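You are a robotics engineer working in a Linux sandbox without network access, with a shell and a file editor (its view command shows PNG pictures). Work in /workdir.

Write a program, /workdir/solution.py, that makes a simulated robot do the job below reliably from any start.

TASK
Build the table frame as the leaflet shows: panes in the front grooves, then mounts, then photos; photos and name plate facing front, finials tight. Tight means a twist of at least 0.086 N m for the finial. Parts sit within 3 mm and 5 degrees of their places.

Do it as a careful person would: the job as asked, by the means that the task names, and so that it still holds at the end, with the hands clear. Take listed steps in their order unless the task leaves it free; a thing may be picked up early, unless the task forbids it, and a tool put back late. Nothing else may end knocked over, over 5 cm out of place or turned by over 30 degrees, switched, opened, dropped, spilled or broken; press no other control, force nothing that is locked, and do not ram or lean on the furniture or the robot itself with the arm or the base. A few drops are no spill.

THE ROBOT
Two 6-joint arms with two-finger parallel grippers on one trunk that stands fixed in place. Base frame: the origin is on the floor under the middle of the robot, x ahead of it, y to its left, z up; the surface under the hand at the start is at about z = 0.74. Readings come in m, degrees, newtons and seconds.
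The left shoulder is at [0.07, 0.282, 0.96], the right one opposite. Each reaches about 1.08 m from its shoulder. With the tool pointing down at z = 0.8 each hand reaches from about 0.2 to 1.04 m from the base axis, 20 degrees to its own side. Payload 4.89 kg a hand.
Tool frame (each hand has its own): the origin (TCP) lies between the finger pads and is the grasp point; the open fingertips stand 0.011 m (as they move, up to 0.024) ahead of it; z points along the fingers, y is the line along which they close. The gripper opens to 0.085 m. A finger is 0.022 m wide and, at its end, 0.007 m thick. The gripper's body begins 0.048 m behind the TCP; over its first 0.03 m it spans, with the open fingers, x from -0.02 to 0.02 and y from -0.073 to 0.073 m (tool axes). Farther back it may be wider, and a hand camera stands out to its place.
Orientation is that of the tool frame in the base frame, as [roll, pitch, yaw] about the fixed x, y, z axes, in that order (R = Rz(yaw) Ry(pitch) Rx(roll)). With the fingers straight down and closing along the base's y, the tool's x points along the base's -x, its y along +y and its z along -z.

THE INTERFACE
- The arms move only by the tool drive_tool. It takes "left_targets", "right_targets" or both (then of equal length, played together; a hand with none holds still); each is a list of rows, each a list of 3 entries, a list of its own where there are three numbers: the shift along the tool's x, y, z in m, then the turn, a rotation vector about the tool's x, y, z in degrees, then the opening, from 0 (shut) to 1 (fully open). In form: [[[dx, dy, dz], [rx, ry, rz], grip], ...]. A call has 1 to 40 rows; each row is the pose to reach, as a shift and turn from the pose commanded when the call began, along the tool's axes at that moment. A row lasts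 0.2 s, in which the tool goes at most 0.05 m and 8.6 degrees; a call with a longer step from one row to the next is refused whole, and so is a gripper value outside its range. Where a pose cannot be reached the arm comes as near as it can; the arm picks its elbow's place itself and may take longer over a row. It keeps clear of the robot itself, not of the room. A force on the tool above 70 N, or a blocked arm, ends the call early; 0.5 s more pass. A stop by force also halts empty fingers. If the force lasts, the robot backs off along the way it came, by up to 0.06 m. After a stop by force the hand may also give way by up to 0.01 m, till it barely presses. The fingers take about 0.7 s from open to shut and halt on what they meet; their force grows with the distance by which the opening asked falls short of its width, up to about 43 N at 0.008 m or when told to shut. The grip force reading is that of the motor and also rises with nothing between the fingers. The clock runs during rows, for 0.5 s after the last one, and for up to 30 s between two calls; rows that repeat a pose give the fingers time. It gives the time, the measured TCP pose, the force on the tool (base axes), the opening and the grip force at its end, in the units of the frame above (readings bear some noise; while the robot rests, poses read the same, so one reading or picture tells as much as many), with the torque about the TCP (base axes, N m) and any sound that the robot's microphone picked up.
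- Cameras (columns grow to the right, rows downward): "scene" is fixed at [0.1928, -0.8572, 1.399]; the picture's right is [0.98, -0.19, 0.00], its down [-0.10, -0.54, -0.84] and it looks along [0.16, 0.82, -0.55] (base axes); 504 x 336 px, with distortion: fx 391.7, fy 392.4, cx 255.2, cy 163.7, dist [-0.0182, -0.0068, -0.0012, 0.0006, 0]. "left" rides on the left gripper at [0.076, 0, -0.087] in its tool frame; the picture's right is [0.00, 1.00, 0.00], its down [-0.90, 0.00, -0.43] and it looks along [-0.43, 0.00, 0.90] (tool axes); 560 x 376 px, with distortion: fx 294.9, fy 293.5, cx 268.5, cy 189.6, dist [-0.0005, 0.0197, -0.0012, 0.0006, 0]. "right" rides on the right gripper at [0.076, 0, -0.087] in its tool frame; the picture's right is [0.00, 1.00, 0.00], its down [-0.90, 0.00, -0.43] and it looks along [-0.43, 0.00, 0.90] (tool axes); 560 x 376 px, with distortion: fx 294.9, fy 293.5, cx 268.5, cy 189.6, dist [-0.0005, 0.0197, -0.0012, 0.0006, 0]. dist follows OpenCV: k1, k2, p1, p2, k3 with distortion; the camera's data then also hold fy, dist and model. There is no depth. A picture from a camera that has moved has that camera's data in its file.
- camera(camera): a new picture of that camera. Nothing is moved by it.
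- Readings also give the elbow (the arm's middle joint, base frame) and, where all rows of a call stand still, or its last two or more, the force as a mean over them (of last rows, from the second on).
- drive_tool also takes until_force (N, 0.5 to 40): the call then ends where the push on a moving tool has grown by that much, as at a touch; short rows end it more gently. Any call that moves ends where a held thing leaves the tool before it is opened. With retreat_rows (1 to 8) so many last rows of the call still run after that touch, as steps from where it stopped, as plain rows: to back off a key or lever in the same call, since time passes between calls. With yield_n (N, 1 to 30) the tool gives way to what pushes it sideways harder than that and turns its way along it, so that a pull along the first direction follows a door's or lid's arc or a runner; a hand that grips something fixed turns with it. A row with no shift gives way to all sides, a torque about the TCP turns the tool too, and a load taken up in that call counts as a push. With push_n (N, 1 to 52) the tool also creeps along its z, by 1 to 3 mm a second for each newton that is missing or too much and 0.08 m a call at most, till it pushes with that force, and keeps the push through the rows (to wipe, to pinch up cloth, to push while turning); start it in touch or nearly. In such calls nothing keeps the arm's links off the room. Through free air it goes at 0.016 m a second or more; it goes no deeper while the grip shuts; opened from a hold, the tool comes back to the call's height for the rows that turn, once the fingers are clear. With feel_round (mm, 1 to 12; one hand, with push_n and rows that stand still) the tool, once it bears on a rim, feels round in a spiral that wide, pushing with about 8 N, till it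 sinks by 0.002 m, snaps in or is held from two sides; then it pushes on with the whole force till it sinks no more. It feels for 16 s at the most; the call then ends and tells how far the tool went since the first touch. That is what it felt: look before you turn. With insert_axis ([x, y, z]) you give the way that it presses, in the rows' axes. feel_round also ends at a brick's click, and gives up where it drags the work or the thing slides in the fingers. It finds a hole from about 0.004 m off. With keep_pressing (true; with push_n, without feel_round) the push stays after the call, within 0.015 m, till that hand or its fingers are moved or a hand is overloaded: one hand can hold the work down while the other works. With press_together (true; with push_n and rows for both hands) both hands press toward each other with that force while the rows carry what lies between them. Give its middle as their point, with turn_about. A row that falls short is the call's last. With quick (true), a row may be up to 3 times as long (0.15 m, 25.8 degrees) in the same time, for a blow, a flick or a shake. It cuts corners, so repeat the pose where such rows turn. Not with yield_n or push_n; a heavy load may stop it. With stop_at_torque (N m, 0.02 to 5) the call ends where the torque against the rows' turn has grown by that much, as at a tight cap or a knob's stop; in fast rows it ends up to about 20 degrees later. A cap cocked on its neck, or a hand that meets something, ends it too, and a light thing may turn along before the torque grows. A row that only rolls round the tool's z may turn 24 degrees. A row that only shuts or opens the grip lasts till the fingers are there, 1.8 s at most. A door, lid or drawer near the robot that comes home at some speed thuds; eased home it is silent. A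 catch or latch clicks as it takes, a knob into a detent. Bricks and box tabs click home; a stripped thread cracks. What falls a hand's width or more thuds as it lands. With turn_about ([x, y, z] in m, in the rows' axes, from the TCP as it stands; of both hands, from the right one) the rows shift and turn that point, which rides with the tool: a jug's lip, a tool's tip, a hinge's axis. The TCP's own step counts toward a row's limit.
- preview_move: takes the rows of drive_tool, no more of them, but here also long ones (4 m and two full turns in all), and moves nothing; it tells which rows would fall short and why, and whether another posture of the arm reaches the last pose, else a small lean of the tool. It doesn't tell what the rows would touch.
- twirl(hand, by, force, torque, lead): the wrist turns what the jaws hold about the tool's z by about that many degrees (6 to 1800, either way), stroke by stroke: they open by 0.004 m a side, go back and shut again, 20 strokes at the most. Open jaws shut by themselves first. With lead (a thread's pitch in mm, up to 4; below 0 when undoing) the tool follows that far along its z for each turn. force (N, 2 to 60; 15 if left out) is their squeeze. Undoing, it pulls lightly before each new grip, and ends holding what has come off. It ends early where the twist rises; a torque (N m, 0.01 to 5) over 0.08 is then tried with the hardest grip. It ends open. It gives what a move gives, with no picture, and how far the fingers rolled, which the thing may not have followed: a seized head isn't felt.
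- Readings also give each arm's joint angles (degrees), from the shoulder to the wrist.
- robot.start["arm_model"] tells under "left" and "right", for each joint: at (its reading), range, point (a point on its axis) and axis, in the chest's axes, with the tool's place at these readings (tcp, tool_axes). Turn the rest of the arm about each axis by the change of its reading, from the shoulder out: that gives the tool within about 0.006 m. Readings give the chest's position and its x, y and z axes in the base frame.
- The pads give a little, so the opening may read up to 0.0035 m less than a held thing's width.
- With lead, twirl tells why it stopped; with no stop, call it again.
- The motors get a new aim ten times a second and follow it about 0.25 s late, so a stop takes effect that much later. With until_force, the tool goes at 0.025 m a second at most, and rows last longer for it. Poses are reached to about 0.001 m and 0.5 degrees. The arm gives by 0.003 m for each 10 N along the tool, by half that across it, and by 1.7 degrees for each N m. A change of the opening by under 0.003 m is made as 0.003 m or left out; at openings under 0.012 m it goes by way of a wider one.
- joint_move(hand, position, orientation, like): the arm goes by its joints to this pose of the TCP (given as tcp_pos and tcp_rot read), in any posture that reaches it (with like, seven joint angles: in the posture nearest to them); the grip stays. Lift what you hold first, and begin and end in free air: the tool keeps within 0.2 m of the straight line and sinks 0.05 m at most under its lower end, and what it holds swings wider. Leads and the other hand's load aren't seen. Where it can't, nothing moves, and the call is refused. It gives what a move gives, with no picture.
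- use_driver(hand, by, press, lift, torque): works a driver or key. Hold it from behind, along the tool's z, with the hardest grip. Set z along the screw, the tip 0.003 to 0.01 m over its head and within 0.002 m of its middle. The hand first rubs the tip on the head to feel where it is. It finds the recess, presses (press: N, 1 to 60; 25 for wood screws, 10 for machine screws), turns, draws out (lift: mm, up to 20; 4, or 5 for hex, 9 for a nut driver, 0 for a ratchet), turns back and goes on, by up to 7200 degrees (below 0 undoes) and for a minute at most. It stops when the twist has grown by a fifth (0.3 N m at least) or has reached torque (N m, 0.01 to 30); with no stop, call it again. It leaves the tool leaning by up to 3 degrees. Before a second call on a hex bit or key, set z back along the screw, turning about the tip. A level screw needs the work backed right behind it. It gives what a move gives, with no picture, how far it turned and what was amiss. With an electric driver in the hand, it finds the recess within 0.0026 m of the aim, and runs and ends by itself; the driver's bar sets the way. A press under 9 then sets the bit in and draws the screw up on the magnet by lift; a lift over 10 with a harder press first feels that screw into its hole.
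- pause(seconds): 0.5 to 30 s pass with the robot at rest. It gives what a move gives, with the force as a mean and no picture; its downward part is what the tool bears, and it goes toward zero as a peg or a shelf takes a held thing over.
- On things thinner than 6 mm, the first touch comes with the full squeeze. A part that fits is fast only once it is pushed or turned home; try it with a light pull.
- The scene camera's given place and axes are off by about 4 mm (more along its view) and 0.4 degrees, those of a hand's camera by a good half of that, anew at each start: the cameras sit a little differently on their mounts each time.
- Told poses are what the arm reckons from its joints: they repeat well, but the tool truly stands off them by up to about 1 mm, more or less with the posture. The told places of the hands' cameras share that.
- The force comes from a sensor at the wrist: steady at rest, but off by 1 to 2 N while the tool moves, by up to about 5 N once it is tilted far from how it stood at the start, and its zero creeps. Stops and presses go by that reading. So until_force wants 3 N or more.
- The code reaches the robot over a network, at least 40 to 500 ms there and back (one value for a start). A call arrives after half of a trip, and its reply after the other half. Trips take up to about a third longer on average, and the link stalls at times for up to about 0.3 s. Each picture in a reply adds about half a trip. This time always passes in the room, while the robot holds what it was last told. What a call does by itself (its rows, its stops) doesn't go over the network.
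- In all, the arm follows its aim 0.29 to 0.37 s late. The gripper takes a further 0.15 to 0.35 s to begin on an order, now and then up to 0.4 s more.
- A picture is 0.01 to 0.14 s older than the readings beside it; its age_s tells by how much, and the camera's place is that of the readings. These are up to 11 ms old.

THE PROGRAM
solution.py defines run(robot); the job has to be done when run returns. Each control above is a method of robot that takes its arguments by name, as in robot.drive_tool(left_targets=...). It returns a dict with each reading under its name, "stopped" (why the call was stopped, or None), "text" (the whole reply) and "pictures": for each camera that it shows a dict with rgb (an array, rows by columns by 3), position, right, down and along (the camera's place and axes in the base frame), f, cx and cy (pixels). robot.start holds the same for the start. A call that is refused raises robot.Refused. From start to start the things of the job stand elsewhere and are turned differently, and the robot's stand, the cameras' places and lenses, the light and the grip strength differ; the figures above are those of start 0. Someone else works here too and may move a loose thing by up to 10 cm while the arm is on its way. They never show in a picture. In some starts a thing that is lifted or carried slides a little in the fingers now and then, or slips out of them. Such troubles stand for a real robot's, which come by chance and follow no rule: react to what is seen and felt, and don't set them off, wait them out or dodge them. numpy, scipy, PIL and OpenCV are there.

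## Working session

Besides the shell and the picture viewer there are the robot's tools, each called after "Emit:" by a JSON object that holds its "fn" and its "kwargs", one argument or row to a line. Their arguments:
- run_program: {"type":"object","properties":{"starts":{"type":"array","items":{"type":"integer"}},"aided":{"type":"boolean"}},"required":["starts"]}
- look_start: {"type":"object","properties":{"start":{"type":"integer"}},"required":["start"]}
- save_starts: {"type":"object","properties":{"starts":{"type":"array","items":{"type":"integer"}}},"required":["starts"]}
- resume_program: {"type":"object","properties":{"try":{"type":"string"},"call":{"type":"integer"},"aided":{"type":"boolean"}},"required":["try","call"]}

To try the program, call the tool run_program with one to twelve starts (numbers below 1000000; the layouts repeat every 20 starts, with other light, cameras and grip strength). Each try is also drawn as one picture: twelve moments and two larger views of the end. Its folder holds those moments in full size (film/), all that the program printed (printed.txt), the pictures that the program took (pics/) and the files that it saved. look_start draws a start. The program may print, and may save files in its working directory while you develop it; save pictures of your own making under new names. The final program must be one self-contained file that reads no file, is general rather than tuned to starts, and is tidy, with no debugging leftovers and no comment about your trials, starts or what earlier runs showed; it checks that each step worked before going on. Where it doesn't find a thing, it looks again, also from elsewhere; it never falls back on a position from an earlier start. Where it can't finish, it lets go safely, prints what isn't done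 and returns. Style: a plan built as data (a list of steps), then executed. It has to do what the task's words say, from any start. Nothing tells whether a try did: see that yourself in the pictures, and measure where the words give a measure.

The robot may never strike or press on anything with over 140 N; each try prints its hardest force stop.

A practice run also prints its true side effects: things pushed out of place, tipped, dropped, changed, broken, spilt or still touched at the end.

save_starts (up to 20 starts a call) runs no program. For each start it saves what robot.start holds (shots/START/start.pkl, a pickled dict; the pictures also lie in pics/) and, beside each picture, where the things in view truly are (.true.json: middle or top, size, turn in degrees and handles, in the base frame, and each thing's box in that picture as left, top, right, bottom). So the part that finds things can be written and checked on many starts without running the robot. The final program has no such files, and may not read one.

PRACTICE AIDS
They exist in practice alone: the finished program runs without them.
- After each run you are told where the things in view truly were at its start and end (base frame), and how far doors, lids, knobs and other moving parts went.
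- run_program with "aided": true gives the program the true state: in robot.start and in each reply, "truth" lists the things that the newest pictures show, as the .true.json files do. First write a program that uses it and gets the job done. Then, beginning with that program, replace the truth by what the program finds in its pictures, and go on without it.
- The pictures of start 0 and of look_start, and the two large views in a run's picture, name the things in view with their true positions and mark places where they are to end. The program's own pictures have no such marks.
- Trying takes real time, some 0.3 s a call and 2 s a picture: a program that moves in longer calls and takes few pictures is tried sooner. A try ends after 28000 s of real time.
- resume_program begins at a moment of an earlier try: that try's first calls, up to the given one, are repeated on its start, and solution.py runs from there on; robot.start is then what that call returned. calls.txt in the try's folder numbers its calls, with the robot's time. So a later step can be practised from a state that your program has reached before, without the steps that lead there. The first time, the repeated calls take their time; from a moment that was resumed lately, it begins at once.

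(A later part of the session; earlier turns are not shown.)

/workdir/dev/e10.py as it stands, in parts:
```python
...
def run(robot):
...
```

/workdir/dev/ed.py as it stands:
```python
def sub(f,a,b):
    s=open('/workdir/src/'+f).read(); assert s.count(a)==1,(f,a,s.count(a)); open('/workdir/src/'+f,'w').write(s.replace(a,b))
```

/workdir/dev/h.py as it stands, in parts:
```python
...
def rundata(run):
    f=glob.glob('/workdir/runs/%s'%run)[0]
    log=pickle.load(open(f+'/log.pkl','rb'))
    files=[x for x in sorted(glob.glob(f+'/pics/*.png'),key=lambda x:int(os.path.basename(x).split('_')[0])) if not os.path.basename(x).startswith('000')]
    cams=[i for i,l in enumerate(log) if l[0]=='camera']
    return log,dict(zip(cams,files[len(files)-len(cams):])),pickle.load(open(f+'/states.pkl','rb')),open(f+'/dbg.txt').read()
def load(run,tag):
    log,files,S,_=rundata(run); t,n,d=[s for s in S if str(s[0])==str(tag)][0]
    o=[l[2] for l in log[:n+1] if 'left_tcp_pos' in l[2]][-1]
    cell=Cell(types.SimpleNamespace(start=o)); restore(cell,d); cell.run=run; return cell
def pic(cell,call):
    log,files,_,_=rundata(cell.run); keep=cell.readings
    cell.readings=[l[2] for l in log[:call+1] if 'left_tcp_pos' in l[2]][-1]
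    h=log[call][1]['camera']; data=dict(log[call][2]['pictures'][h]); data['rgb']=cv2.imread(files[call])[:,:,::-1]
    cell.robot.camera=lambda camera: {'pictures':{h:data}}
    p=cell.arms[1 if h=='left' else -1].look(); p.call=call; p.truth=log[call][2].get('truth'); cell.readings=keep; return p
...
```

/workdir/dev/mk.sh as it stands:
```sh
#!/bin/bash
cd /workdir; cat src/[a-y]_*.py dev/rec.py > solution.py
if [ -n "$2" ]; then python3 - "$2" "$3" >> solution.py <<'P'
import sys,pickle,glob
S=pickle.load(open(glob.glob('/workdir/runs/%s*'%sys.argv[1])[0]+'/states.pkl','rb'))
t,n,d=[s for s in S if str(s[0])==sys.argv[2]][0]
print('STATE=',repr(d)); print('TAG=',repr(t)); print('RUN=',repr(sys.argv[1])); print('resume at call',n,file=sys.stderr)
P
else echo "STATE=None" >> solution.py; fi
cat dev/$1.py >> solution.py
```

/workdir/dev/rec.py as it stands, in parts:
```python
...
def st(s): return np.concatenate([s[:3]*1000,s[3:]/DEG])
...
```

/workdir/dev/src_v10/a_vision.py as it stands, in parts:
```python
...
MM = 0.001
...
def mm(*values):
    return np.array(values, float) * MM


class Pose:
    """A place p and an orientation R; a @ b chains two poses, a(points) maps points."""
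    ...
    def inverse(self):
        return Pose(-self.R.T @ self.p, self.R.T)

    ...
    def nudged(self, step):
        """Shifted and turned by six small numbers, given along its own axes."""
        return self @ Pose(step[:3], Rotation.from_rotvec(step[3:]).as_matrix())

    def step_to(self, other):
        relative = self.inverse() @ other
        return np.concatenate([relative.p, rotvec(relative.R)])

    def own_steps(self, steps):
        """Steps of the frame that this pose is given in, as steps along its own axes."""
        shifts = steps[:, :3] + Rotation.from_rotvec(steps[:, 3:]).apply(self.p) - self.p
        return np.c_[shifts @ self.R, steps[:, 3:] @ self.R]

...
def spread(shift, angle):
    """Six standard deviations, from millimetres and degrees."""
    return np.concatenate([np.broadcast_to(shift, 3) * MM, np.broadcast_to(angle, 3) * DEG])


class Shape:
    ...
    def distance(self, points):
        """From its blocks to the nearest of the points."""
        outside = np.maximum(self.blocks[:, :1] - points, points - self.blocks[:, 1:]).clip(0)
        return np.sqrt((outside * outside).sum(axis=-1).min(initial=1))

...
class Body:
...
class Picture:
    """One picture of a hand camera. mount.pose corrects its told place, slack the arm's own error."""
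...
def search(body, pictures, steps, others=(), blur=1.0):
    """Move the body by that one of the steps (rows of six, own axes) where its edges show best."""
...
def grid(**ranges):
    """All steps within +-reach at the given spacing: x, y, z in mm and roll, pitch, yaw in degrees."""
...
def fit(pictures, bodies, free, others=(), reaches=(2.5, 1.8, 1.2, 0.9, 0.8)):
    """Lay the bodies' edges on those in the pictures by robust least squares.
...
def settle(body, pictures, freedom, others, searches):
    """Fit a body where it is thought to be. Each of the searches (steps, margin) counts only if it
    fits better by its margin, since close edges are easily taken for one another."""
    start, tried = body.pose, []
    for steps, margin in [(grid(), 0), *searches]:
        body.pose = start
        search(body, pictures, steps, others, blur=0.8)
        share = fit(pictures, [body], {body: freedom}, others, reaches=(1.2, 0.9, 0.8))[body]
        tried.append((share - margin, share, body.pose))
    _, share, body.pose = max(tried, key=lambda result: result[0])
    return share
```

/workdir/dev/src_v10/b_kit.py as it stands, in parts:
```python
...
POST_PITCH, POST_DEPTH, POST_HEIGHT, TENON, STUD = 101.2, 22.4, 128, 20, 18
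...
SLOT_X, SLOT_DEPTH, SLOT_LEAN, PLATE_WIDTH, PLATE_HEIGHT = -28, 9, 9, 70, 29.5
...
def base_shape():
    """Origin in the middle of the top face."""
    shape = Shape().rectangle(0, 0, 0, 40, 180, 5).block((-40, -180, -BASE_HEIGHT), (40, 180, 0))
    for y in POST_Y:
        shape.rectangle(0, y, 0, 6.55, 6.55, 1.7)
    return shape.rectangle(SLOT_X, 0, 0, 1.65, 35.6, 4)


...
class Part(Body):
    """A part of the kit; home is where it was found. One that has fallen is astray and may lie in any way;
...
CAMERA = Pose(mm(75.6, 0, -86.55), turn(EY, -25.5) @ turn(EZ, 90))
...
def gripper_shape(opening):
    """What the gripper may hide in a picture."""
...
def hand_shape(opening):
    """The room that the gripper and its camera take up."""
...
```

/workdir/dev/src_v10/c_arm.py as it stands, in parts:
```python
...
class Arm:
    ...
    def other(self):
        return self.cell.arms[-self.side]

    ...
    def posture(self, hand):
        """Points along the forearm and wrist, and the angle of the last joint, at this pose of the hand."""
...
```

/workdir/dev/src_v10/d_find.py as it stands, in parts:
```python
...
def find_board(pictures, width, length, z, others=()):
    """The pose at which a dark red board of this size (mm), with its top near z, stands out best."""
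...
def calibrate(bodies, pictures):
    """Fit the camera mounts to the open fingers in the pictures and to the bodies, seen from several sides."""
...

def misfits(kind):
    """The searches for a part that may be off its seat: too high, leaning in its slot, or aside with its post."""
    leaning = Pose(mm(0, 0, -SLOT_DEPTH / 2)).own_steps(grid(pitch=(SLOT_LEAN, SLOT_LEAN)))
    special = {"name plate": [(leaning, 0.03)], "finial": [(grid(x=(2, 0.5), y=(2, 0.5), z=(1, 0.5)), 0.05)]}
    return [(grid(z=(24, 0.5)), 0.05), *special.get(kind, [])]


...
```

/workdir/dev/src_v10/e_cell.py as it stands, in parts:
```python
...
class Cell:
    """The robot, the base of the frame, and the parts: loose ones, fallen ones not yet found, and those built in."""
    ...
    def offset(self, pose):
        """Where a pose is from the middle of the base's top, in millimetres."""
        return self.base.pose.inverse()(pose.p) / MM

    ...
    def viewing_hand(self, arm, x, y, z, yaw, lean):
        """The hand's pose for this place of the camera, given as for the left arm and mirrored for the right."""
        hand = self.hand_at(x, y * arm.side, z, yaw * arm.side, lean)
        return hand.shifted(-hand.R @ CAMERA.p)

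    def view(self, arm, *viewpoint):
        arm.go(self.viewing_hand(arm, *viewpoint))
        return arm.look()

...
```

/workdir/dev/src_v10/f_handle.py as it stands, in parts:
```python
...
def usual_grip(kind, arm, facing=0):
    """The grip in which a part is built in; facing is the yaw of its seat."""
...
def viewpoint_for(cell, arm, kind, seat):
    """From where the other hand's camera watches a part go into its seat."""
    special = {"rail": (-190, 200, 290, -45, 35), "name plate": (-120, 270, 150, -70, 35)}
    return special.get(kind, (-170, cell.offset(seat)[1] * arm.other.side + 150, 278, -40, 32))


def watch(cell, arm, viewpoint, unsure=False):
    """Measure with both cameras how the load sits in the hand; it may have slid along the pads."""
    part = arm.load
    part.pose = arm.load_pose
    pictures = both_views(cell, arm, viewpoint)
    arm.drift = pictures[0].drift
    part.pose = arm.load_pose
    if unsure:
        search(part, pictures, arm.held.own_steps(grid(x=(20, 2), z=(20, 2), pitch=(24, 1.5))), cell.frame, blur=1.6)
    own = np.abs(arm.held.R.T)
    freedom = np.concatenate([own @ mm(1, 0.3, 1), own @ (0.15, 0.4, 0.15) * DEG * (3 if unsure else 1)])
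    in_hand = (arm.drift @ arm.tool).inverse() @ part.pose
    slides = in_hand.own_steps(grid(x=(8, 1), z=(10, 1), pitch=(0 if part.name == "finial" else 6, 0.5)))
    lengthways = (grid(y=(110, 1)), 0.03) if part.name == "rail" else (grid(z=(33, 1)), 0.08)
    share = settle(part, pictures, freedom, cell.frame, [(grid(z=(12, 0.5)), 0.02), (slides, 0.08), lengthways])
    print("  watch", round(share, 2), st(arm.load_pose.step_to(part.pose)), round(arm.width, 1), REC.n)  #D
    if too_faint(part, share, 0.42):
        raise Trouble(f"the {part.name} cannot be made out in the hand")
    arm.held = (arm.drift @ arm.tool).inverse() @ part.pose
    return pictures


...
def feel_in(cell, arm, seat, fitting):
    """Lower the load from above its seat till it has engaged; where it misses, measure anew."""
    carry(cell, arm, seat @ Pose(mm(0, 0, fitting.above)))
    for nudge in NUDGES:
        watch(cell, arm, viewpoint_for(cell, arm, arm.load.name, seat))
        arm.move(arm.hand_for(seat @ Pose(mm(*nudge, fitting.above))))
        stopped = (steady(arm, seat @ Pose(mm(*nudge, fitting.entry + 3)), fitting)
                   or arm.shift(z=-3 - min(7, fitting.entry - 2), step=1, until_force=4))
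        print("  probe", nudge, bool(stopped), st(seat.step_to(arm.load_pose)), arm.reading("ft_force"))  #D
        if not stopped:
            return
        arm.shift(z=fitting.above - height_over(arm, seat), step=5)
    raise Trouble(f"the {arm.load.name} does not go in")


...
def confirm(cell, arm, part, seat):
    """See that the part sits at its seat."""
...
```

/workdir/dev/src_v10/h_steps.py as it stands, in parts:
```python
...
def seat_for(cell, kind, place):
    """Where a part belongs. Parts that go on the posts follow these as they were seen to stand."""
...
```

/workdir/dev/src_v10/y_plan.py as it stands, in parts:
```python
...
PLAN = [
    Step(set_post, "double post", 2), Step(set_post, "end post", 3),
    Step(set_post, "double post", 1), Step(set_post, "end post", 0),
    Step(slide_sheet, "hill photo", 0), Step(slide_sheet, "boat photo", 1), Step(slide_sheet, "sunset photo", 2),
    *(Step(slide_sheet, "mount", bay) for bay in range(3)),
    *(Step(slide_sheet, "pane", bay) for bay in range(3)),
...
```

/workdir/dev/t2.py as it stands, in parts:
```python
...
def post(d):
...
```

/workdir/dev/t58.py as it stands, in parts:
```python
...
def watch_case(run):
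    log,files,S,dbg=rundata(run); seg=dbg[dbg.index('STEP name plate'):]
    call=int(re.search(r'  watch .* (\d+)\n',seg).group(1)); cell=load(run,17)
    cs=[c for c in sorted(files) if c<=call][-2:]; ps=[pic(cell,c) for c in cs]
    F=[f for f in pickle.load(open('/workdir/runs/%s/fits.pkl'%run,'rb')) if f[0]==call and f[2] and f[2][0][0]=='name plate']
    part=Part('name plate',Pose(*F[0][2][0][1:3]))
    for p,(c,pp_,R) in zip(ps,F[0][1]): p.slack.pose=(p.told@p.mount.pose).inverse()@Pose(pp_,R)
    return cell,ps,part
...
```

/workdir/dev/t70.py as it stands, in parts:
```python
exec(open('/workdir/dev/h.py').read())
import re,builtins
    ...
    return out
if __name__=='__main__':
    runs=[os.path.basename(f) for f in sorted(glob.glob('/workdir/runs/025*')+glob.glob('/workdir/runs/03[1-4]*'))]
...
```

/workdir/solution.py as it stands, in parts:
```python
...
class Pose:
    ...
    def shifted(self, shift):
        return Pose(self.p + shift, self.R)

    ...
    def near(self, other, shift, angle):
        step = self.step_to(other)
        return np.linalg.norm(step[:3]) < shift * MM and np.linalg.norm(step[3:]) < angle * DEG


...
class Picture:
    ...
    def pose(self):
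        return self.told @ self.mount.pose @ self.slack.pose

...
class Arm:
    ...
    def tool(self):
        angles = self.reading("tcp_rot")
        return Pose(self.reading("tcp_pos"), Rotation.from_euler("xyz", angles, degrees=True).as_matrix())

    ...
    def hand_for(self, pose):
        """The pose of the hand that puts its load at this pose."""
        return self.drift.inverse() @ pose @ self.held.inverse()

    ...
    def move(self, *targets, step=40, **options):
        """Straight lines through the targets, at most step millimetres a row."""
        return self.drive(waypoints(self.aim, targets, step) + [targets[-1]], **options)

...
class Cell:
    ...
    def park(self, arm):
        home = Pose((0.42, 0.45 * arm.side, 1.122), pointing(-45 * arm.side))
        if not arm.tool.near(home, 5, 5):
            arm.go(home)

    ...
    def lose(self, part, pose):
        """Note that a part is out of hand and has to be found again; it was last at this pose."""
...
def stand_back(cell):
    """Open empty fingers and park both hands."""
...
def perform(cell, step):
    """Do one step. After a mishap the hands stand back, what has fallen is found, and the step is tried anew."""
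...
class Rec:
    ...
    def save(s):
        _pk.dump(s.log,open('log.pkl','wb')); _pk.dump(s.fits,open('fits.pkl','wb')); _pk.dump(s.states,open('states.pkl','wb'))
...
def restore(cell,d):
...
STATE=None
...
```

```bash
cd /workdir && cp dev/final_v10.py solution.py; sed -n '/STEP rail/,/STEP finial 1/p' runs/041_start251/dbg.txt | cut -c1-220; grep -v '^  ' runs/041_start251/dbg.txt | grep -v STEP; echo; for f in runs/*/dbg.txt; do sed -n '/STEP rail/,/STEP finial 1/p' $f | grep watch | awk -v f=$f '{print f, $0}' ; done | cut -c1-130 | tail -70
```

```text
STEP rail 0 386
  inspect rail 0.8 [-83.79 -41.87 -30.29] [ 0.11  0.24 -0.32  0.   -0.   -0.03]
  room 3.0 right [   0.      0.     26.63  127.28 -127.28   -0.  ] (36, 26) [ 0. -0. -1.]
rail 1: the fingers met something on the way to the rail
  mat 0.54 [(0.56, array([ 0.29, -0.08, -0.41, -0.02])), (0.54, array([ 0.02, -0.22, -0.25, -0.13]))]
  VIEWS 'rail' [399, 401, 403, 405, 407, 410, 412, 414, 416, 418, 420]
  guess 0.29 [-0.04 -0.01 -0.33 -0.11  0.77 -0.04]
  locate rail 80 [1.24 0.63 0.6  0.59 0.57 0.55] [354.9  -93.39 763.61 179.91   3.92  -1.  ]
  levelled [0.83] [array([-0., 12.])]
  sought rail [-107.44  -93.12  -30.07] [-0.05  0.54  2.5 ] True
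  room 3.0 right [   0.      0.     26.63  127.28 -127.28   -0.  ] (36, 26) [-0.01 -0.   -1.  ]
  take rail 26.0 [ 0.95 -0.42 -0.66  0.25  0.16  0.1 ] [-0.7  0.5  0.3] 41.9
  gripped 425
  lifted 427 26.0 [ 0.   0.7 -0.9] [  1.     0.54 -80.46   0.25   0.16   0.1 ]
  watch 0.9 [-0.09  0.22  0.4   0.1  -0.06  0.08] 26.0 431
  watch 0.86 [ 0.17  0.11  0.06 -0.16 -0.29 -0.07] 26.0 436
  examine [1.75 1.75 1.91 1.91] [  -1.36   -0.09   26.83 -127.04  127.05    0.28]
  watch 0.82 [ 0.07 -0.25  0.42  0.12  0.08  0.02] 26.0 442
  steady 2 False [ 0.32 -0.18  0.12  0.13  0.36 -0.11]
  probe (0, 0) False [ 0.52  0.02 10.92  0.13  0.36 -0.11] [-0.3  0.8 -0.5]
  lower [ 0.39 -0.03  0.42  0.03 -0.04 -0.11] [0.1 1.  0.8]
  confirm rail 0.82 [ 0.64 -0.25 -0.36  0.    0.18 -0.2 ] 455 1101.2
STEP finial 1 455
rail 1: the fingers met something on the way to the rail
UNDONE []

runs/013_start1/dbg.txt   watch 0.91 [ 0.06 -0.06  0.44 -0.04  0.11 -0.11] 26.0 529
runs/013_start10/dbg.txt   watch 0.9 [ 0.21 -0.11  0.39 -0.04  0.04  0.02] 26.0 579
runs/013_start12/dbg.txt   watch 0.87 [ 0.33 -0.21  0.36  0.07  0.08 -0.03] 26.0 533
runs/013_start13/dbg.txt   watch 0.89 [ 0.28 -0.19  0.3  -0.05  0.02  0.05] 25.8 533
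runs/013_start14/dbg.txt   watch 0.91 [-0.07 -0.16  1.08  0.03  0.01 -0.05] 26.0 531
runs/013_start3/dbg.txt   watch 0.92 [ 0.23 -0.03  0.04  0.17 -0.01 -0.06] 26.0 532
runs/018_start120/dbg.txt   watch 0.93 [ 0.08 -0.37  0.77 -0.07  0.05 -0.09] 25.8 393
runs/018_start121/dbg.txt   watch 0.63 [ 0.27  0.25  0.84 -0.05  0.07  0.02] 26.0 390
runs/018_start122/dbg.txt   watch 0.93 [-0.09  0.02  1.09 -0.01  0.16 -0.  ] 26.0 592
runs/018_start123/dbg.txt   watch 0.92 [ 0.07 -0.41  0.6  -0.04  0.06 -0.09] 25.8 384
runs/018_start124/dbg.txt   watch 0.67 [ 0.06 -0.03  1.43  0.09  0.06  0.06] 26.4 416
runs/018_start125/dbg.txt   watch 0.89 [ 0.14  0.19  0.52  0.03  0.13 -0.01] 25.9 383
runs/018_start126/dbg.txt   watch 0.92 [0.27 0.24 0.54 0.07 0.1  0.05] 26.0 387
runs/023_start208/dbg.txt   watch 0.91 [ 0.21 -0.28  0.18  0.03  0.09 -0.07] 26.0 382
runs/023_start209/dbg.txt   watch 0.93 [ 0.28  0.14  0.11 -0.07  0.11 -0.07] 25.9 465
runs/023_start210/dbg.txt   watch 0.85 [ 0.16  0.1   1.09  0.07  0.08 -0.04] 26.0 395
runs/023_start211/dbg.txt   watch 0.87 [-0.03 -0.2   0.63  0.02  0.04 -0.1 ] 26.1 461
runs/023_start212/dbg.txt   watch 0.9 [ 0.26  0.08 -0.12 -0.06  0.03  0.06] 25.9 394
runs/023_start213/dbg.txt   watch 0.9 [0.02 0.03 0.16 0.05 0.12 0.17] 25.8 398
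runs/023_start214/dbg.txt   watch 0.93 [ 0.01 -0.06  0.09  0.03  0.11  0.13] 26.0 471
runs/023_start215/dbg.txt   watch 0.91 [-0.08  0.01  0.47  0.09  0.08 -0.08] 26.0 393
runs/024_start216/dbg.txt   watch 0.77 [ 0.06 -0.35  1.01 -0.07  0.12  0.12] 26.4 389
runs/024_start217/dbg.txt   watch 0.92 [ 0.18  0.32  0.2   0.11  0.08 -0.1 ] 26.0 388
runs/024_start218/dbg.txt   watch 0.53 [ 0.06 -0.08  0.3   0.01 -0.01 -0.05] 26.5 400
runs/024_start219/dbg.txt   watch 0.9 [ 0.19 -0.02  0.94 -0.09 -0.02  0.12] 25.9 383
runs/024_start220/dbg.txt   watch 0.78 [ 0.01 -0.05  0.47 -0.03  0.02  0.08] 26.0 415
runs/024_start221/dbg.txt   watch 0.86 [ 0.22 -0.21 -0.79  0.01 -0.02 -0.1 ] 26.0 394
runs/024_start222/dbg.txt   watch 0.9 [0.34 0.12 0.16 0.04 0.02 0.02] 26.0 389
runs/024_start223/dbg.txt   watch 0.92 [ 0.25 -0.21  0.32  0.09  0.2  -0.03] 26.1 498
runs/024_start224/dbg.txt   watch 0.74 [ 0.21 -0.14 -0.44 -0.06  0.02 -0.09] 26.2 389
runs/024_start225/dbg.txt   watch 0.89 [ 0.11  0.16  0.24  0.01  0.1  -0.17] 25.9 392
runs/024_start226/dbg.txt   watch 0.82 [ 0.13 -0.1   0.25 -0.08  0.08  0.03] 26.1 385
runs/024_start227/dbg.txt   watch 0.86 [-0.2  -0.25  0.71  0.11  0.08 -0.02] 26.0 388
runs/027_start166/dbg.txt   watch 0.91 [ 0.11 -0.15  0.71 -0.1   0.08  0.11] 26.0 1065
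runs/038_start233/dbg.txt   watch 0.86 [-0.03  0.23  0.21 -0.05  0.07  0.12] 26.1 432
runs/038_start235/dbg.txt   watch 0.91 [ 0.11  0.19  0.05  0.12  0.14 -0.03] 26.0 445
runs/041_start251/dbg.txt   watch 0.9 [-0.09  0.22  0.4   0.1  -0.06  0.08] 26.0 431
runs/041_start251/dbg.txt   watch 0.86 [ 0.17  0.11  0.06 -0.16 -0.29 -0.07] 26.0 436
runs/041_start251/dbg.txt   watch 0.82 [ 0.07 -0.25  0.42  0.12  0.08  0.02] 26.0 442
```

```bash
cd /workdir && cat runs/039_start251/pics/451_right.json | head -c 700; echo; cat > dev/t72.py <<'E'
exec(open('/workdir/dev/h.py').read())
import re,builtins
from multiprocessing import Pool
print=lambda *a: None
def jpic(cell,path):
    data=json.load(open(path.replace('.png','.json'))); data['rgb']=cv2.imread(path)[:,:,::-1]
    arm=cell.arms[1 if 'left' in path else -1]; p=Picture(data,arm.mount); p.tool=p.told@CAMERA.inverse(); return p
def hyps(part,pictures,others,freedom):
    start=part.pose; out=[]
    for k in (-1,0,1):
        part.pose=start@Pose(mm(0,k*POST_PITCH,0))
        s=settle(part,pictures,freedom,others,[])
        out.append(s)
    part.pose=start
    return np.array(out)
def real():
    cell=load('041_start251','12'); seat=seat_for(cell,'rail',0); f='/workdir/runs/039_start251/pics/'
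    for names,z,w in ((('451_right','453_left'),30,26),(('469_right','471_left'),0,85)):
        ps=[jpic(cell,f+n+'.png') for n in names]
        for p in ps: p.screens=[Body('g',gripper_shape(w),ps[0].tool),Body('g',gripper_shape(85),ps[1].tool)]
        part=Part('rail',seat@Pose(mm(0,0,z)))
        fit(ps,cell.frame,{p.slack:spread(0.7,0.08) for p in ps},[part] if z else [],reaches=(2,1.2,0.9))
        search(part,ps,grid(y=(20,1),x=(2,1),z=(2,1)),cell.frame)
        builtins.print('REAL',z,st(seat.step_to(part.pose)),hyps(part,ps,cell.frame,spread(1,0.4)))
def one(run):
    log,files,S,dbg=rundata(run); out=[]
    if not any(str(s[0])=='12' for s in S): return out
    sec=dbg[dbg.find('STEP rail'):]; sec=sec[:sec.find('STEP finial')]
    cell=load(run,'12'); fits=pickle.load(open('/workdir/runs/%s/fits.pkl'%run,'rb'))
    for l in sec.split('\n'):
        if l.startswith(('  watch','  confirm')):
            n=int(l.split()[-1] if 'watch' in l else l.split()[-2])
            F=[x for x in fits if x[0]==n and x[2] and x[2][0][0]=='rail']
            if not F: continue
            F=max(F,key=lambda x:x[2][0][3]); ps=[pic(cell,c) for c,_,_ in F[1]]
            for p,(_,pp_,R) in zip(ps,F[1]): p.slack.pose=(p.told@p.mount.pose).inverse()@Pose(pp_,R)
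            part=Part('rail',Pose(*F[2][0][1:3]))
            h=hyps(part,ps,cell.frame,spread(1,0.4)); out.append('%s %s %s lead %.2f'%(run,l.split()[0],h,h[1]-max(h[0],h[2])))
    return out
if __name__=='__main__':
    real()
    runs=[os.path.basename(os.path.dirname(f)) for f in sorted(glob.glob('/workdir/runs/*/fits.pkl')) if os.path.basename(os.path.dirname(f))>='018']
    with Pool(2) as p:
        for o in p.imap(one,runs):
            if o: builtins.print('\n'.join(o),flush=True)
E
OMP_NUM_THREADS=1 timeout 560 python3 dev/t72.py 2>&1 | tail -90
```

```text
{"position": [0.4624, -0.0761, 1.0525], "right": [-1.0, -0.0063, 0.0012], "down": [-0.005, 0.9003, 0.4352], "along": [-0.0039, 0.4352, -0.9003], "f": 294.9, "cx": 268.5, "cy": 189.6, "fy": 293.5, "dist": [-0.0005, 0.0197, -0.0012, 0.0006, 0], "model": "radial", "age_s": 0.017}
REAL 30 [ -1. -10.  31.   0.   0.   0.] [0.54 0.69 0.87]
REAL 0 [0. 2. 0. 0. 0. 0.] [0.56 0.68 0.79]
multiprocessing.pool.RemoteTraceback: 
"""
Traceback (most recent call last):
  File "/workdir/dev/t72.py", line 35, in one
    F=max(F,key=lambda x:x[2][0][3]); ps=[pic(cell,c) for c,_,_ in F[1]]
                                          ~~~^^^^^^^^
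  File "<string>", line 20, in pic
KeyError: 391
"""

The above exception was the direct cause of the following exception:

Traceback (most recent call last):
  File "/workdir/dev/t72.py", line 44, in <module>
    for o in p.imap(one,runs):
             ~~~~~~^^^^^^^^^^
KeyError: 391
```

```bash
cd /workdir && sed -i 's/            F=max(F,key=lambda x:x\[2\]\[0\]\[3\]); ps=/            F=max(F,key=lambda x:x[2][0][3])\n            if any(c not in files for c,_,_ in F[1]): continue\n            ps=/' dev/t72.py && OMP_NUM_THREADS=1 timeout 560 python3 dev/t72.py 2>&1 | tail -90
```

```text
REAL 30 [ -1. -10.  31.   0.   0.   0.] [0.54 0.69 0.87]
REAL 0 [0. 2. 0. 0. 0. 0.] [0.56 0.68 0.79]
027_start166 watch [0.8  0.92 0.77] lead 0.12
027_start166 confirm [0.72 0.83 0.72] lead 0.11
038_start233 watch [0.76 0.87 0.72] lead 0.12
038_start233 confirm [0.69 0.82 0.68] lead 0.13
038_start235 watch [0.79 0.91 0.78] lead 0.11
038_start235 confirm [0.7  0.8  0.71] lead 0.09
041_start251 watch [0.85 0.97 0.91] lead 0.06
041_start251 watch [0.81 0.94 0.93] lead 0.01
041_start251 watch [0.75 0.89 0.77] lead 0.12
041_start251 confirm [0.67 0.83 0.71] lead 0.12
```

```bash
cd /workdir && python3 - <<'E'
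exec(open('dev/ed.py').read())
sub('a_vision.py','''    """Fit a body where it is thought to be. Each of the searches (steps, margin) counts only if it
    fits better by its margin, since close edges are easily taken for one another."""
    start, tried = body.pose, []
    for steps, margin in [(grid(), 0), *searches]:
        body.pose = start
        search(body, pictures, steps, others, blur=0.8)
''','''    """Fit a body where it is thought to be. Each of the searches (steps, margin) sets out from its middle step,
    and counts only if it fits better by its margin, since close edges are easily taken for one another."""
    start, tried = body.pose, []
    for steps, margin in [(grid(), 0), *searches]:
        middle = steps[len(steps) // 2]
        body.pose = start.nudged(middle)
        search(body, pictures, steps - middle, others, blur=0.8)
''')
sub('d_find.py','''def misfits(kind):
    """The searches for a part that may be off its seat: too high, leaning in its slot, or aside with its post."""
    leaning = Pose(mm(0, 0, -SLOT_DEPTH / 2)).own_steps(grid(pitch=(SLOT_LEAN, SLOT_LEAN)))
    special = {"name plate": [(leaning, 0.03)], "finial": [(grid(x=(2, 0.5), y=(2, 0.5), z=(1, 0.5)), 0.05)]}
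''','''def along_rail():
    """The searches for a rail that may be off lengthways. Its holes repeat and only its ends tell them apart,
    so it is searched stretch by stretch, each with the edges that would then be in view."""
    return [(grid(y=(13, 1)) + middle, 0.04) for middle in grid(y=(125, 25))]


def misfits(kind):
    """The searches for a part that may be off its seat: too high, leaning in its slot, aside with its post,
    or on the studs by the wrong holes."""
    leaning = Pose(mm(0, 0, -SLOT_DEPTH / 2)).own_steps(grid(pitch=(SLOT_LEAN, SLOT_LEAN)))
    special = {"name plate": [(leaning, 0.03)], "finial": [(grid(x=(2, 0.5), y=(2, 0.5), z=(1, 0.5)), 0.05)],
               "rail": along_rail()}
''')
sub('f_handle.py','''    lengthways = (grid(y=(110, 1)), 0.03) if part.name == "rail" else (grid(z=(33, 1)), 0.08)
    share = settle(part, pictures, freedom, cell.frame, [(grid(z=(12, 0.5)), 0.02), (slides, 0.08), lengthways])
''','''    lengthways = along_rail() if part.name == "rail" else [(grid(z=(33, 1)), 0.08)]
    share = settle(part, pictures, freedom, cell.frame, [(grid(z=(12, 0.5)), 0.02), (slides, 0.08), *lengthways])
''')
E
cat > dev/j.py <<'E'
exec(open('/workdir/dev/h.py').read())
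import re,builtins
print=lambda *a: None
def jrun(run):
    """cell and pictures of a try of the clean build, from the picture files alone"""
    f='/workdir/runs/'+run
    calls=[int(l.split()[0]) for l in open(f+'/calls.txt') if l.split()[-1]=='camera']
    files=[x for x in sorted(glob.glob(f+'/pics/*.png'),key=lambda x:int(os.path.basename(x).split('_')[0])) if not os.path.basename(x).startswith('000')]
    cell=Cell(types.SimpleNamespace(start={k+'_tcp_'+w:[0,0,0] for k in('left','right') for w in('pos','rot')}))
    ps=[]
    for c,path in zip(calls,files):
        data=json.load(open(path.replace('.png','.json'))); data['rgb']=cv2.imread(path)[:,:,::-1]
        arm=cell.arms[1 if 'left' in path else -1]; p=Picture(data,arm.mount); p.tool=p.told@CAMERA.inverse(); p.call=c; p.arm=arm
        p.screens=[Body('g',gripper_shape(85),p.tool)]; ps.append(p)
    cell.base=Body('base',base_shape(),find_board(ps[:1],80,360,0.78)); cell.share=calibrate([cell.base],ps[1:17])
    return cell,ps
E
cat > dev/t73.py <<'E'
exec(open('/workdir/dev/j.py').read())
from multiprocessing import Pool
def one(run):
    cell,ps=jrun(run); out=[]; rng=np.random.default_rng(int(run[-3:]))
    for step in PLAN[:13]:
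        cell.built[step.kind,step.place]=Part(step.kind,seat_for(cell,step.kind,step.place))
    seat=seat_for(cell,'rail',0)
    idx=[i for i,p in enumerate(ps) if i>25 and np.linalg.norm(cell.offset(p.told)*(1,p.arm.side,1)-(-190,200,290))<8]
    for i in idx:
        pair=ps[i-1:i+1]; z=0 if i==idx[-1] else 30
        if z and abs(cell.offset(pair[0].tool)[2]-185)>12: continue
        for p in pair: p.screens=[Body('g',gripper_shape(26 if z else 85),pair[0].tool),Body('g',gripper_shape(85),pair[1].tool)]
        part=Part('rail',seat@Pose(mm(0,0,z)))
        fit(pair,cell.frame,{p.slack:spread(0.7,0.08) for p in pair},[part] if z else [],reaches=(2,1.2,0.9))
        search(part,pair,grid(x=(2,1),y=(2,1),z=(2,1)),cell.frame); t=time.time()
        s=settle(part,pair,spread(1,0.4),cell.frame,along_rail()); true=part.pose; t=time.time()-t; errs=[]
        for d in (rng.uniform(-100,100,3).tolist()+[rng.uniform(88,100),-rng.uniform(88,100)] if z else (-POST_PITCH,POST_PITCH)):
            part.pose=true@Pose(mm(0,d,0)); settle(part,pair,spread(1,0.4),cell.frame,along_rail()); errs.append('%d:%.1f'%(d,true.step_to(part.pose)[1]/MM))
        out.append('%s %s share %.2f y %.1f %.1fs  %s'%(run,'hand' if z else 'seat',s,seat.step_to(true)[1]/MM,t,' '.join(errs)))
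    return out
if __name__=='__main__':
    runs=[os.path.basename(f) for f in sorted(glob.glob('/workdir/runs/03[59]_*')) if f!='/workdir/runs/035_start235']
    with Pool(2) as p:
        for o in p.imap(one,runs):
            if o: builtins.print('\n'.join(o),flush=True)
E
OMP_NUM_THREADS=1 timeout 570 python3 dev/t73.py 2>&1 | tail -90
```

```text
035_start228 hand share 0.84 y 1.0 0.4s  32:0.1 -9:-0.2 0:0.1 91:-0.1 -96:0.0
035_start228 seat share 0.78 y -0.5 0.5s  -101:0.2 101:0.3
035_start229 hand share 0.84 y -0.3 0.4s  76:0.0 83:0.0 -98:0.0 91:-0.2 -95:-0.2
035_start229 seat share 0.78 y 0.8 0.5s  -101:-1.1 101:-0.8
035_start230 hand share 0.80 y -1.2 0.4s  -98:-0.2 3:0.0 82:-0.1 99:-0.1 -92:0.0
035_start230 seat share 0.74 y 0.7 0.5s  -101:-0.1 101:-0.1
035_start231 hand share 0.87 y -0.0 0.4s  9:-0.1 74:-0.0 -69:-0.1 92:-0.1 -94:0.1
035_start231 seat share 0.84 y 1.8 0.5s  -101:-0.3 101:0.0
035_start232 hand share 0.80 y 0.7 0.4s  15:-0.2 33:-0.3 10:-0.1 91:-0.1 -92:-0.3
035_start232 seat share 0.83 y 0.8 0.5s  -101:0.6 101:0.0
035_start233 hand share 0.86 y 0.9 0.4s  -81:-0.0 15:-0.1 -77:0.1 93:0.1 -89:0.1
035_start233 seat share 0.79 y -0.7 0.5s  -101:0.0 101:-0.6
035_start234 hand share 0.90 y 0.0 0.4s  60:0.1 -9:0.2 -43:0.2 91:0.3 -94:0.0
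035_start234 seat share 0.82 y 1.2 0.5s  -101:0.8 101:0.1
035_start236 hand share 0.69 y -0.3 0.4s  65:-0.1 -37:0.0 83:0.0 96:-0.0 -92:0.1
035_start236 seat share 0.81 y 1.6 0.5s  -101:-0.3 101:-1.0
035_start237 hand share 0.85 y -0.1 0.4s  -4:0.1 -83:-0.0 -58:0.1 97:0.1 -97:0.0
035_start237 seat share 0.83 y -1.0 0.5s  -101:-1.0 101:-0.4
035_start238 hand share 0.64 y 0.8 0.4s  -17:-0.5 70:-0.3 90:-0.4 95:-0.8 -98:-0.3
035_start238 seat share 0.86 y 0.8 0.5s  -101:-0.1 101:0.0
035_start239 hand share 0.68 y 1.1 0.3s  -96:0.0 -51:-0.2 42:-0.1 92:-0.0 -98:-0.6
035_start239 seat share 0.66 y -1.0 0.5s  -101:-0.2 101:1.2
039_start240 hand share 0.89 y -0.2 0.4s  31:-0.1 -97:-0.1 -52:-0.1 93:-0.1 -94:-0.1
039_start240 seat share 0.88 y 0.2 0.5s  -101:0.0 101:0.1
039_start241 hand share 0.92 y -1.0 0.4s  -55:0.0 -28:0.0 47:-0.0 93:0.0 -90:0.1
039_start241 seat share 0.86 y -0.5 0.5s  -101:0.0 101:0.2
039_start242 hand share 0.90 y 1.2 0.4s  -82:0.1 74:0.1 -16:-0.1 89:0.2 -96:-0.1
039_start242 seat share 0.78 y -0.6 0.5s  -101:0.7 101:1.1
039_start243 hand share 0.88 y 0.8 0.4s  -5:-0.0 75:-0.2 65:-0.0 99:-0.0 -91:-0.4
039_start243 seat share 0.85 y 1.0 0.5s  -101:-1.0 101:0.1
039_start244 hand share 0.73 y -0.2 0.4s  -81:0.3 -10:0.1 -32:-0.2 95:-0.2 -90:-0.1
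039_start244 seat share 0.81 y -1.0 0.5s  -101:0.9 101:0.2
039_start245 hand share 0.91 y 0.4 0.4s  -18:0.2 -6:0.3 -77:0.1 89:0.2 -93:0.2
039_start245 seat share 0.82 y 0.5 0.5s  -101:-0.1 101:-0.0
039_start246 hand share 0.88 y 0.7 0.4s  -49:-0.1 -36:0.1 56:-0.1 96:-0.1 -97:-0.1
039_start246 seat share 0.74 y -0.7 0.5s  -101:-0.0 101:0.3
039_start247 hand share 0.65 y -1.1 0.4s  51:-0.1 48:0.1 19:-0.1 94:-0.1 -93:-0.1
039_start247 seat share 0.72 y -0.4 0.5s  -101:0.1 101:0.9
039_start248 hand share 0.75 y 0.2 0.4s  30:0.0 45:0.1 -91:0.1 97:-0.5 -97:0.0
039_start248 seat share 0.73 y -0.7 0.5s  -101:0.0 101:0.2
039_start249 hand share 0.79 y 1.1 0.4s  89:-0.1 96:-0.3 87:0.5 88:0.6 -98:-100.6
039_start249 seat share 0.78 y 0.3 0.5s  -101:-0.0 101:0.3
039_start250 hand share 0.84 y -2.0 0.4s  -59:0.6 31:0.1 -84:0.1 90:0.5 -88:0.0
039_start250 seat share 0.83 y -0.9 0.5s  -101:-0.0 101:0.0
039_start251 hand share 0.89 y 91.1 0.4s  10:0.1 77:201.8 -56:-0.1 92:201.6 -95:-0.1
039_start251 seat share 0.83 y 101.9 0.5s  -101:-0.4 101:100.7
```

```bash
cd /workdir && cat dev/e13.py; cat > dev/t74.py <<'E'
exec(open('/workdir/dev/h.py').read())
cell=load('041_start251','12'); seat=seat_for(cell,'rail',0)
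for side in (1,-1):
  arm=cell.arms[side]
  w=cell.viewing_hand(arm.other,*viewpoint_for(cell,arm,'rail',seat))
  for d in (-110,-50,0,50,80,110):
    for z in (30,0,60):
        hand=seat@Pose(mm(0,d,z))@usual_grip('rail',arm).hand
        dist=hand_shape(85).distance(w.inverse()(hand(hand_shape(85 if z==60 else 26).bulk)))/MM
        dl=cdist(arm.posture(hand).links,arm.other.posture(w).links).min()/MM
        print(side,d,z,round(dist),round(dl),arm.posture(hand).in_reach,end=' | ')
    print()
E
python3 dev/t74.py
```

```text
import traceback
def run(robot):
    r=Rec(robot); cell=Cell(r)
    try:
        try:
            if STATE: restore(cell,STATE)
            else: cell.survey(); snapshot(cell,'survey')
            step=next(s for s in PLAN if (s.kind,s.place) not in cell.built); globals()["ATTEMPTS"]=7; perform(cell,step); print("STEP DONE")
        except (Trouble, Missing, robot.Refused) as trouble:
            print(f"Stopping: {trouble}"); print(traceback.format_exc())
        for tidy_up in (stand_back, put_down) if cell.base else ():
            with contextlib.suppress(Trouble, robot.Refused):
                tidy_up(cell)
        print('UNDONE',[f"{step.kind} {step.place + 1}" for step in PLAN if (step.kind, step.place) not in cell.built])
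    except Exception: print(traceback.format_exc())
    finally: r.save()
1 -110 30 11 165 True | 1 -110 0 12 156 True | 1 -110 60 10 172 True | 
1 -50 30 56 201 True | 1 -50 0 56 196 True | 1 -50 60 57 201 True | 
1 0 30 88 234 True | 1 0 0 88 233 True | 1 0 60 82 234 True | 
1 50 30 125 273 True | 1 50 0 126 272 True | 1 50 60 121 273 True | 
1 80 30 148 297 True | 1 80 0 148 297 True | 1 80 60 148 297 True | 
1 110 30 169 323 True | 1 110 0 169 322 True | 1 110 60 173 323 True | 
-1 -110 30 169 323 True | -1 -110 0 169 322 True | -1 -110 60 173 323 True | 
-1 -50 30 126 273 True | -1 -50 0 126 273 True | -1 -50 60 122 273 True | 
-1 0 30 88 234 True | -1 0 0 88 233 True | -1 0 60 82 234 True | 
-1 50 30 56 201 True | -1 50 0 56 196 True | -1 50 60 57 201 True | 
-1 80 30 34 184 True | -1 80 0 34 175 True | -1 80 60 38 185 True | 
-1 110 30 11 165 True | -1 110 0 12 156 True | -1 110 60 10 172 True | 
```

```bash
cd /workdir && python3 - <<'E'
exec(open('dev/ed.py').read())
sub('f_handle.py','''    """From where the other hand's camera watches a part go into its seat."""
    special = {"rail": (-190, 200, 290, -45, 35), "name plate": (-120, 270, 150, -70, 35)}
''','''    """From where the other hand's camera watches a part go into its seat. The rail may be held off its middle."""
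    aside = max(cell.offset(arm.tool)[1] * arm.other.side - 30, 0)
    special = {"rail": (-190, 200 + aside, 290, -45, 35), "name plate": (-120, 270, 150, -70, 35)}
''')
sub('f_handle.py','''        arm.move(arm.hand_for(seat @ Pose(mm(*nudge, fitting.above))))
''','''        above = arm.hand_for(seat @ Pose(mm(*nudge, fitting.above)))
        if not arm.tool.near(above, 40, 30):
            cell.park(arm.other)
        arm.move(above)
''')
E
cat > dev/e14.py <<'E'
import traceback
def run(robot):
    r=Rec(robot); cell=Cell(r)
    try:
        try:
            restore(cell,STATE)
            for a in cell.arms.values(): a.aim=a.tool
            seat=seat_for(cell,'rail',0); rail=[p for p in cell.loose if p.name=='rail'][0]; arm=cell.arms[-1]
            if arm.width>80 and cell.offset(arm.tool)[0]>-30:
                print('MODE laid wrong'); cell.lose(rail,seat)
                try: confirm(cell,arm,rail,seat); print('NOT NOTICED')
                except Trouble as t: print(t); stand_back(cell)
                part,seat=perform(cell,PLAN[13])
            elif arm.width<30:
                print('MODE in hand'); cell.loose.remove(rail); arm.load,arm.held,arm.opening,arm.least_width=rail,usual_grip('rail',arm).hand.inverse(),0,10
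                globals()['fetch']=lambda *a: arm
                part,seat=perform(cell,PLAN[13])
            else:
                print('MODE other way'); _i=inspect
                def ins(cell,arm,part):
                    _i(cell,arm,part); part.pose=part.pose.shifted(part.pose.R[:,1]*np.sign(part.pose.R[1,1])*0.098); globals()['inspect']=_i
                globals()['inspect']=ins
                part,seat=perform(cell,PLAN[13])
            print("STEP DONE")
        except (Trouble, Missing, robot.Refused) as trouble:
            print(f"Stopping: {trouble}"); print(traceback.format_exc())
        stand_back(cell)
    except Exception: print(traceback.format_exc())
    finally: r.save()
E
bash dev/mk.sh e14 041_start251 12 && python3 -m py_compile solution.py
```

```text
resume at call 386
```

Emit:
{"fn": "resume_program", "kwargs": {
  "try": "039_start251",
  "call": 400
}}

```text
start 251: the program ran to its end; ended at 993 s after 21 calls; force stops 0; side effects: none; picture: runs/042_start251/film.png
truly, at the start (base frame, m): end post middle [0.317, 0.25, 0.835], turned -90.0 degrees; double grooved post middle [0.417, 0.25, 0.835], turned -90.0 degrees; double grooved post middle [0.417, -0.25, 0.835], turned -90.0 degrees; end post middle [0.317, -0.25, 0.835], turned -90.0 degrees; small pane middle [0.302, 0.365, 0.815], turned -90.0 degrees; small window mount middle [0.562, 0.365, 0.815], turned -90.0 degrees; hill photo middle [0.417, -0.372, 0.815], turned -90.0 degrees; small pane middle [0.387, 0.365, 0.815], turned -90.0 degrees; small window mount middle [0.562, 0.245, 0.815], turned -90.0 degrees; boat photo middle [0.532, -0.358, 0.815], turned -90.0 degrees; small pane middle [0.472, 0.365, 0.815], turned -90.0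 degrees; small window mount middle [0.562, -0.24, 0.815], turned -90.0 degrees; sunset photo middle [0.302, -0.358, 0.815], turned -90.0 degrees; top rail middle [0.378, -0.042, 0.758], turned -87.0 degrees; name plate middle [0.299, 0.0, 0.767], turned -90.0 degrees; finial middle [0.288, 0.207, 0.762], turned -151.0 degrees
truly, at the end (base frame, m): end post middle [0.462, 0.152, 0.845], turned -90.0 degrees; double grooved post middle [0.462, 0.051, 0.845], turned -90.0 degrees; double grooved post middle [0.462, -0.051, 0.845], turned -90.0 degrees; end post middle [0.462, -0.152, 0.845], turned 90.0 degrees; small pane middle [0.455, -0.101, 0.845], turned -90.0 degrees; small window mount middle [0.462, -0.102, 0.845], turned -90.0 degrees; hill photo middle [0.469, 0.102, 0.845], turned -90.0 degrees; small pane middle [0.455, -0.001, 0.845], turned -90.0 degrees; small window mount middle [0.462, 0.102, 0.845], turned -90.0 degrees; boat photo middle [0.469, 0.0, 0.845], turned -90.0 degrees; small pane middle [0.456, 0.102, 0.845], turned -90.0 degrees; small window mount middle [0.463, 0.0, 0.845], turned -90.0 degrees; sunset photo middle [0.469, -0.101, 0.845], turned -90.0 degrees; top rail middle [0.463, 0.0, 0.916], turned -90.0 degrees; name plate middle [0.299, 0.0, 0.767], turned -90.0 degrees; finial middle [0.288, 0.207, 0.762], turned -151.0 degrees
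```

Emit:
{"fn": "resume_program", "kwargs": {
  "try": "039_start251",
  "call": 419
}}

```text
start 251: the program ran to its end; ended at 1182 s after 73 calls; force stops 0; side effects: none; picture: runs/043_start251/film.png
truly, at the start (base frame, m): end post middle [0.317, 0.25, 0.835], turned -90.0 degrees; double grooved post middle [0.417, 0.25, 0.835], turned -90.0 degrees; double grooved post middle [0.417, -0.25, 0.835], turned -90.0 degrees; end post middle [0.317, -0.25, 0.835], turned -90.0 degrees; small pane middle [0.302, 0.365, 0.815], turned -90.0 degrees; small window mount middle [0.562, 0.365, 0.815], turned -90.0 degrees; hill photo middle [0.417, -0.372, 0.815], turned -90.0 degrees; small pane middle [0.387, 0.365, 0.815], turned -90.0 degrees; small window mount middle [0.562, 0.245, 0.815], turned -90.0 degrees; boat photo middle [0.532, -0.358, 0.815], turned -90.0 degrees; small pane middle [0.472, 0.365, 0.815], turned -90.0 degrees; small window mount middle [0.562, -0.24, 0.815], turned -90.0 degrees; sunset photo middle [0.302, -0.358, 0.815], turned -90.0 degrees; top rail middle [0.378, -0.042, 0.758], turned -87.0 degrees; name plate middle [0.299, 0.0, 0.767], turned -90.0 degrees; finial middle [0.288, 0.207, 0.762], turned -151.0 degrees
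truly, at the end (base frame, m): end post middle [0.462, 0.152, 0.845], turned -90.0 degrees; double grooved post middle [0.462, 0.051, 0.845], turned -90.0 degrees; double grooved post middle [0.462, -0.051, 0.845], turned -90.0 degrees; end post middle [0.462, -0.152, 0.845], turned 90.0 degrees; small pane middle [0.455, -0.101, 0.845], turned -90.0 degrees; small window mount middle [0.462, -0.102, 0.845], turned -90.0 degrees; hill photo middle [0.469, 0.102, 0.845], turned -90.0 degrees; small pane middle [0.455, -0.001, 0.845], turned -90.0 degrees; small window mount middle [0.462, 0.102, 0.845], turned -90.0 degrees; boat photo middle [0.469, 0.0, 0.845], turned -90.0 degrees; small pane middle [0.456, 0.102, 0.845], turned -90.0 degrees; small window mount middle [0.463, 0.0, 0.845], turned -90.0 degrees; sunset photo middle [0.469, -0.101, 0.845], turned -90.0 degrees; top rail middle [0.462, 0.0, 0.916], turned -90.0 degrees; name plate middle [0.299, 0.0, 0.767], turned -90.0 degrees; finial middle [0.288, 0.207, 0.762], turned -151.0 degrees
```

```bash
cd /workdir && for d in $(ls -d runs/04[2-9]*); do echo == $d; cut -c1-200 $d/dbg.txt; done
```

```text
== runs/042_start251
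MODE in hand
  watch 0.74 [-0.07 90.94  1.05  0.01  0.03  0.02] 26.0 5
  steady 0 False [-0.02  0.13  0.12  0.11 -0.24  0.08]
  probe (0, 0) False [-0.03  0.23 11.12  0.11 -0.24  0.08] [-0.3  0.5 -0.5]
  lower [ 0.26  0.13  0.22  0.11 -0.24  0.08] [-0.4  0.4  1.4]
  confirm rail 0.75 [ 0.8  -0.11  0.13 -0.14  0.05 -0.15] 17 979.4
STEP DONE
== runs/043_start251
MODE laid wrong
  confirm rail 0.81 [  0.14 101.8   -0.31  -0.15  -0.18   0.02] 4 987.8
the rail does not sit right
  mat 0.48 [(0.49, array([ 0.13, -0.08, -0.13, -0.01])), (0.49, array([ 0.15, -0.07, -0.11,  0.  ]))]
  VIEWS 'rail' [10, 12, 14, 16, 18, 20, 23, 25, 27, 29, 31]
  locate rail 80 [1.2  0.99 0.62 0.62 0.62 0.61] [462.41 100.73 921.9   -0.12 179.73  -0.11]
  levelled [0.79] [array([158., 170.])]
  sought rail [  0.22 101.   128.22] [-0.07 -0.26  0.08] True
  room 3.0 left [  0.     0.    26.63 127.28 127.28   0.  ] (36, 26) [ 0. -0. -1.]
  take rail 26.0 [ 0.16  0.66 -0.17 -0.24  0.27 -0.12] [-0.2  0.   0.6] 41.5
  gripped 37
  lifted 39 26.0 [-0.9  0.3 -0.7] [  0.26   0.51 -80.27  -0.24   0.27  -0.12]
  watch 0.92 [-0.25  0.09  1.05  0.13  0.43 -0.13] 26.0 43
  watch 0.86 [ 0.04 -0.2  -0.37 -0.06  0.07 -0.01] 26.0 48
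  examine [1.77 1.77 1.94 1.94] [  -0.39   -0.21   26.12 -126.97 -127.29   -0.79]
  watch 0.9 [ 0.13 -0.32 -0.04  0.    0.14  0.1 ] 26.0 54
  steady 4 False [ 0.07  0.05 -0.13 -0.3   0.14  0.21]
  probe (0, 0) False [ 0.07  0.19 10.97 -0.2   0.14  0.21] [ 0.3  0.1 -0.6]
  lower [ 0.27  0.09  0.46 -0.    0.14  0.21] [-0.3  0.2  1.5]
  confirm rail 0.82 [-0.2   0.14  0.22 -0.04  0.16  0.2 ] 69 1167.7
STEP DONE
```

Emit:
{"fn": "resume_program", "kwargs": {
  "try": "039_start251",
  "call": 393
}}

```text
start 251: the program ran to its end; ended at 994 s after 29 calls; force stops 0; side effects: none; picture: runs/044_start251/film.png
truly, at the start (base frame, m): end post middle [0.317, 0.25, 0.835], turned -90.0 degrees; double grooved post middle [0.417, 0.25, 0.835], turned -90.0 degrees; double grooved post middle [0.417, -0.25, 0.835], turned -90.0 degrees; end post middle [0.317, -0.25, 0.835], turned -90.0 degrees; small pane middle [0.302, 0.365, 0.815], turned -90.0 degrees; small window mount middle [0.562, 0.365, 0.815], turned -90.0 degrees; hill photo middle [0.417, -0.372, 0.815], turned -90.0 degrees; small pane middle [0.387, 0.365, 0.815], turned -90.0 degrees; small window mount middle [0.562, 0.245, 0.815], turned -90.0 degrees; boat photo middle [0.532, -0.358, 0.815], turned -90.0 degrees; small pane middle [0.472, 0.365, 0.815], turned -90.0 degrees; small window mount middle [0.562, -0.24, 0.815], turned -90.0 degrees; sunset photo middle [0.302, -0.358, 0.815], turned -90.0 degrees; top rail middle [0.378, -0.042, 0.758], turned -87.0 degrees; name plate middle [0.299, 0.0, 0.767], turned -90.0 degrees; finial middle [0.288, 0.207, 0.762], turned -151.0 degrees
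truly, at the end (base frame, m): end post middle [0.462, 0.152, 0.845], turned -90.0 degrees; double grooved post middle [0.462, 0.051, 0.845], turned -90.0 degrees; double grooved post middle [0.462, -0.051, 0.845], turned -90.0 degrees; end post middle [0.462, -0.152, 0.845], turned 90.0 degrees; small pane middle [0.455, -0.101, 0.845], turned -90.0 degrees; small window mount middle [0.462, -0.102, 0.845], turned -90.0 degrees; hill photo middle [0.469, 0.102, 0.845], turned -90.0 degrees; small pane middle [0.455, -0.001, 0.845], turned -90.0 degrees; small window mount middle [0.462, 0.102, 0.845], turned -90.0 degrees; boat photo middle [0.469, 0.0, 0.845], turned -90.0 degrees; small pane middle [0.456, 0.102, 0.845], turned -90.0 degrees; small window mount middle [0.463, 0.0, 0.845], turned -90.0 degrees; sunset photo middle [0.469, -0.101, 0.845], turned -90.0 degrees; top rail middle [0.463, 0.0, 0.916], turned -90.0 degrees; name plate middle [0.299, 0.0, 0.767], turned -90.0 degrees; finial middle [0.288, 0.207, 0.762], turned -151.0 degrees
```

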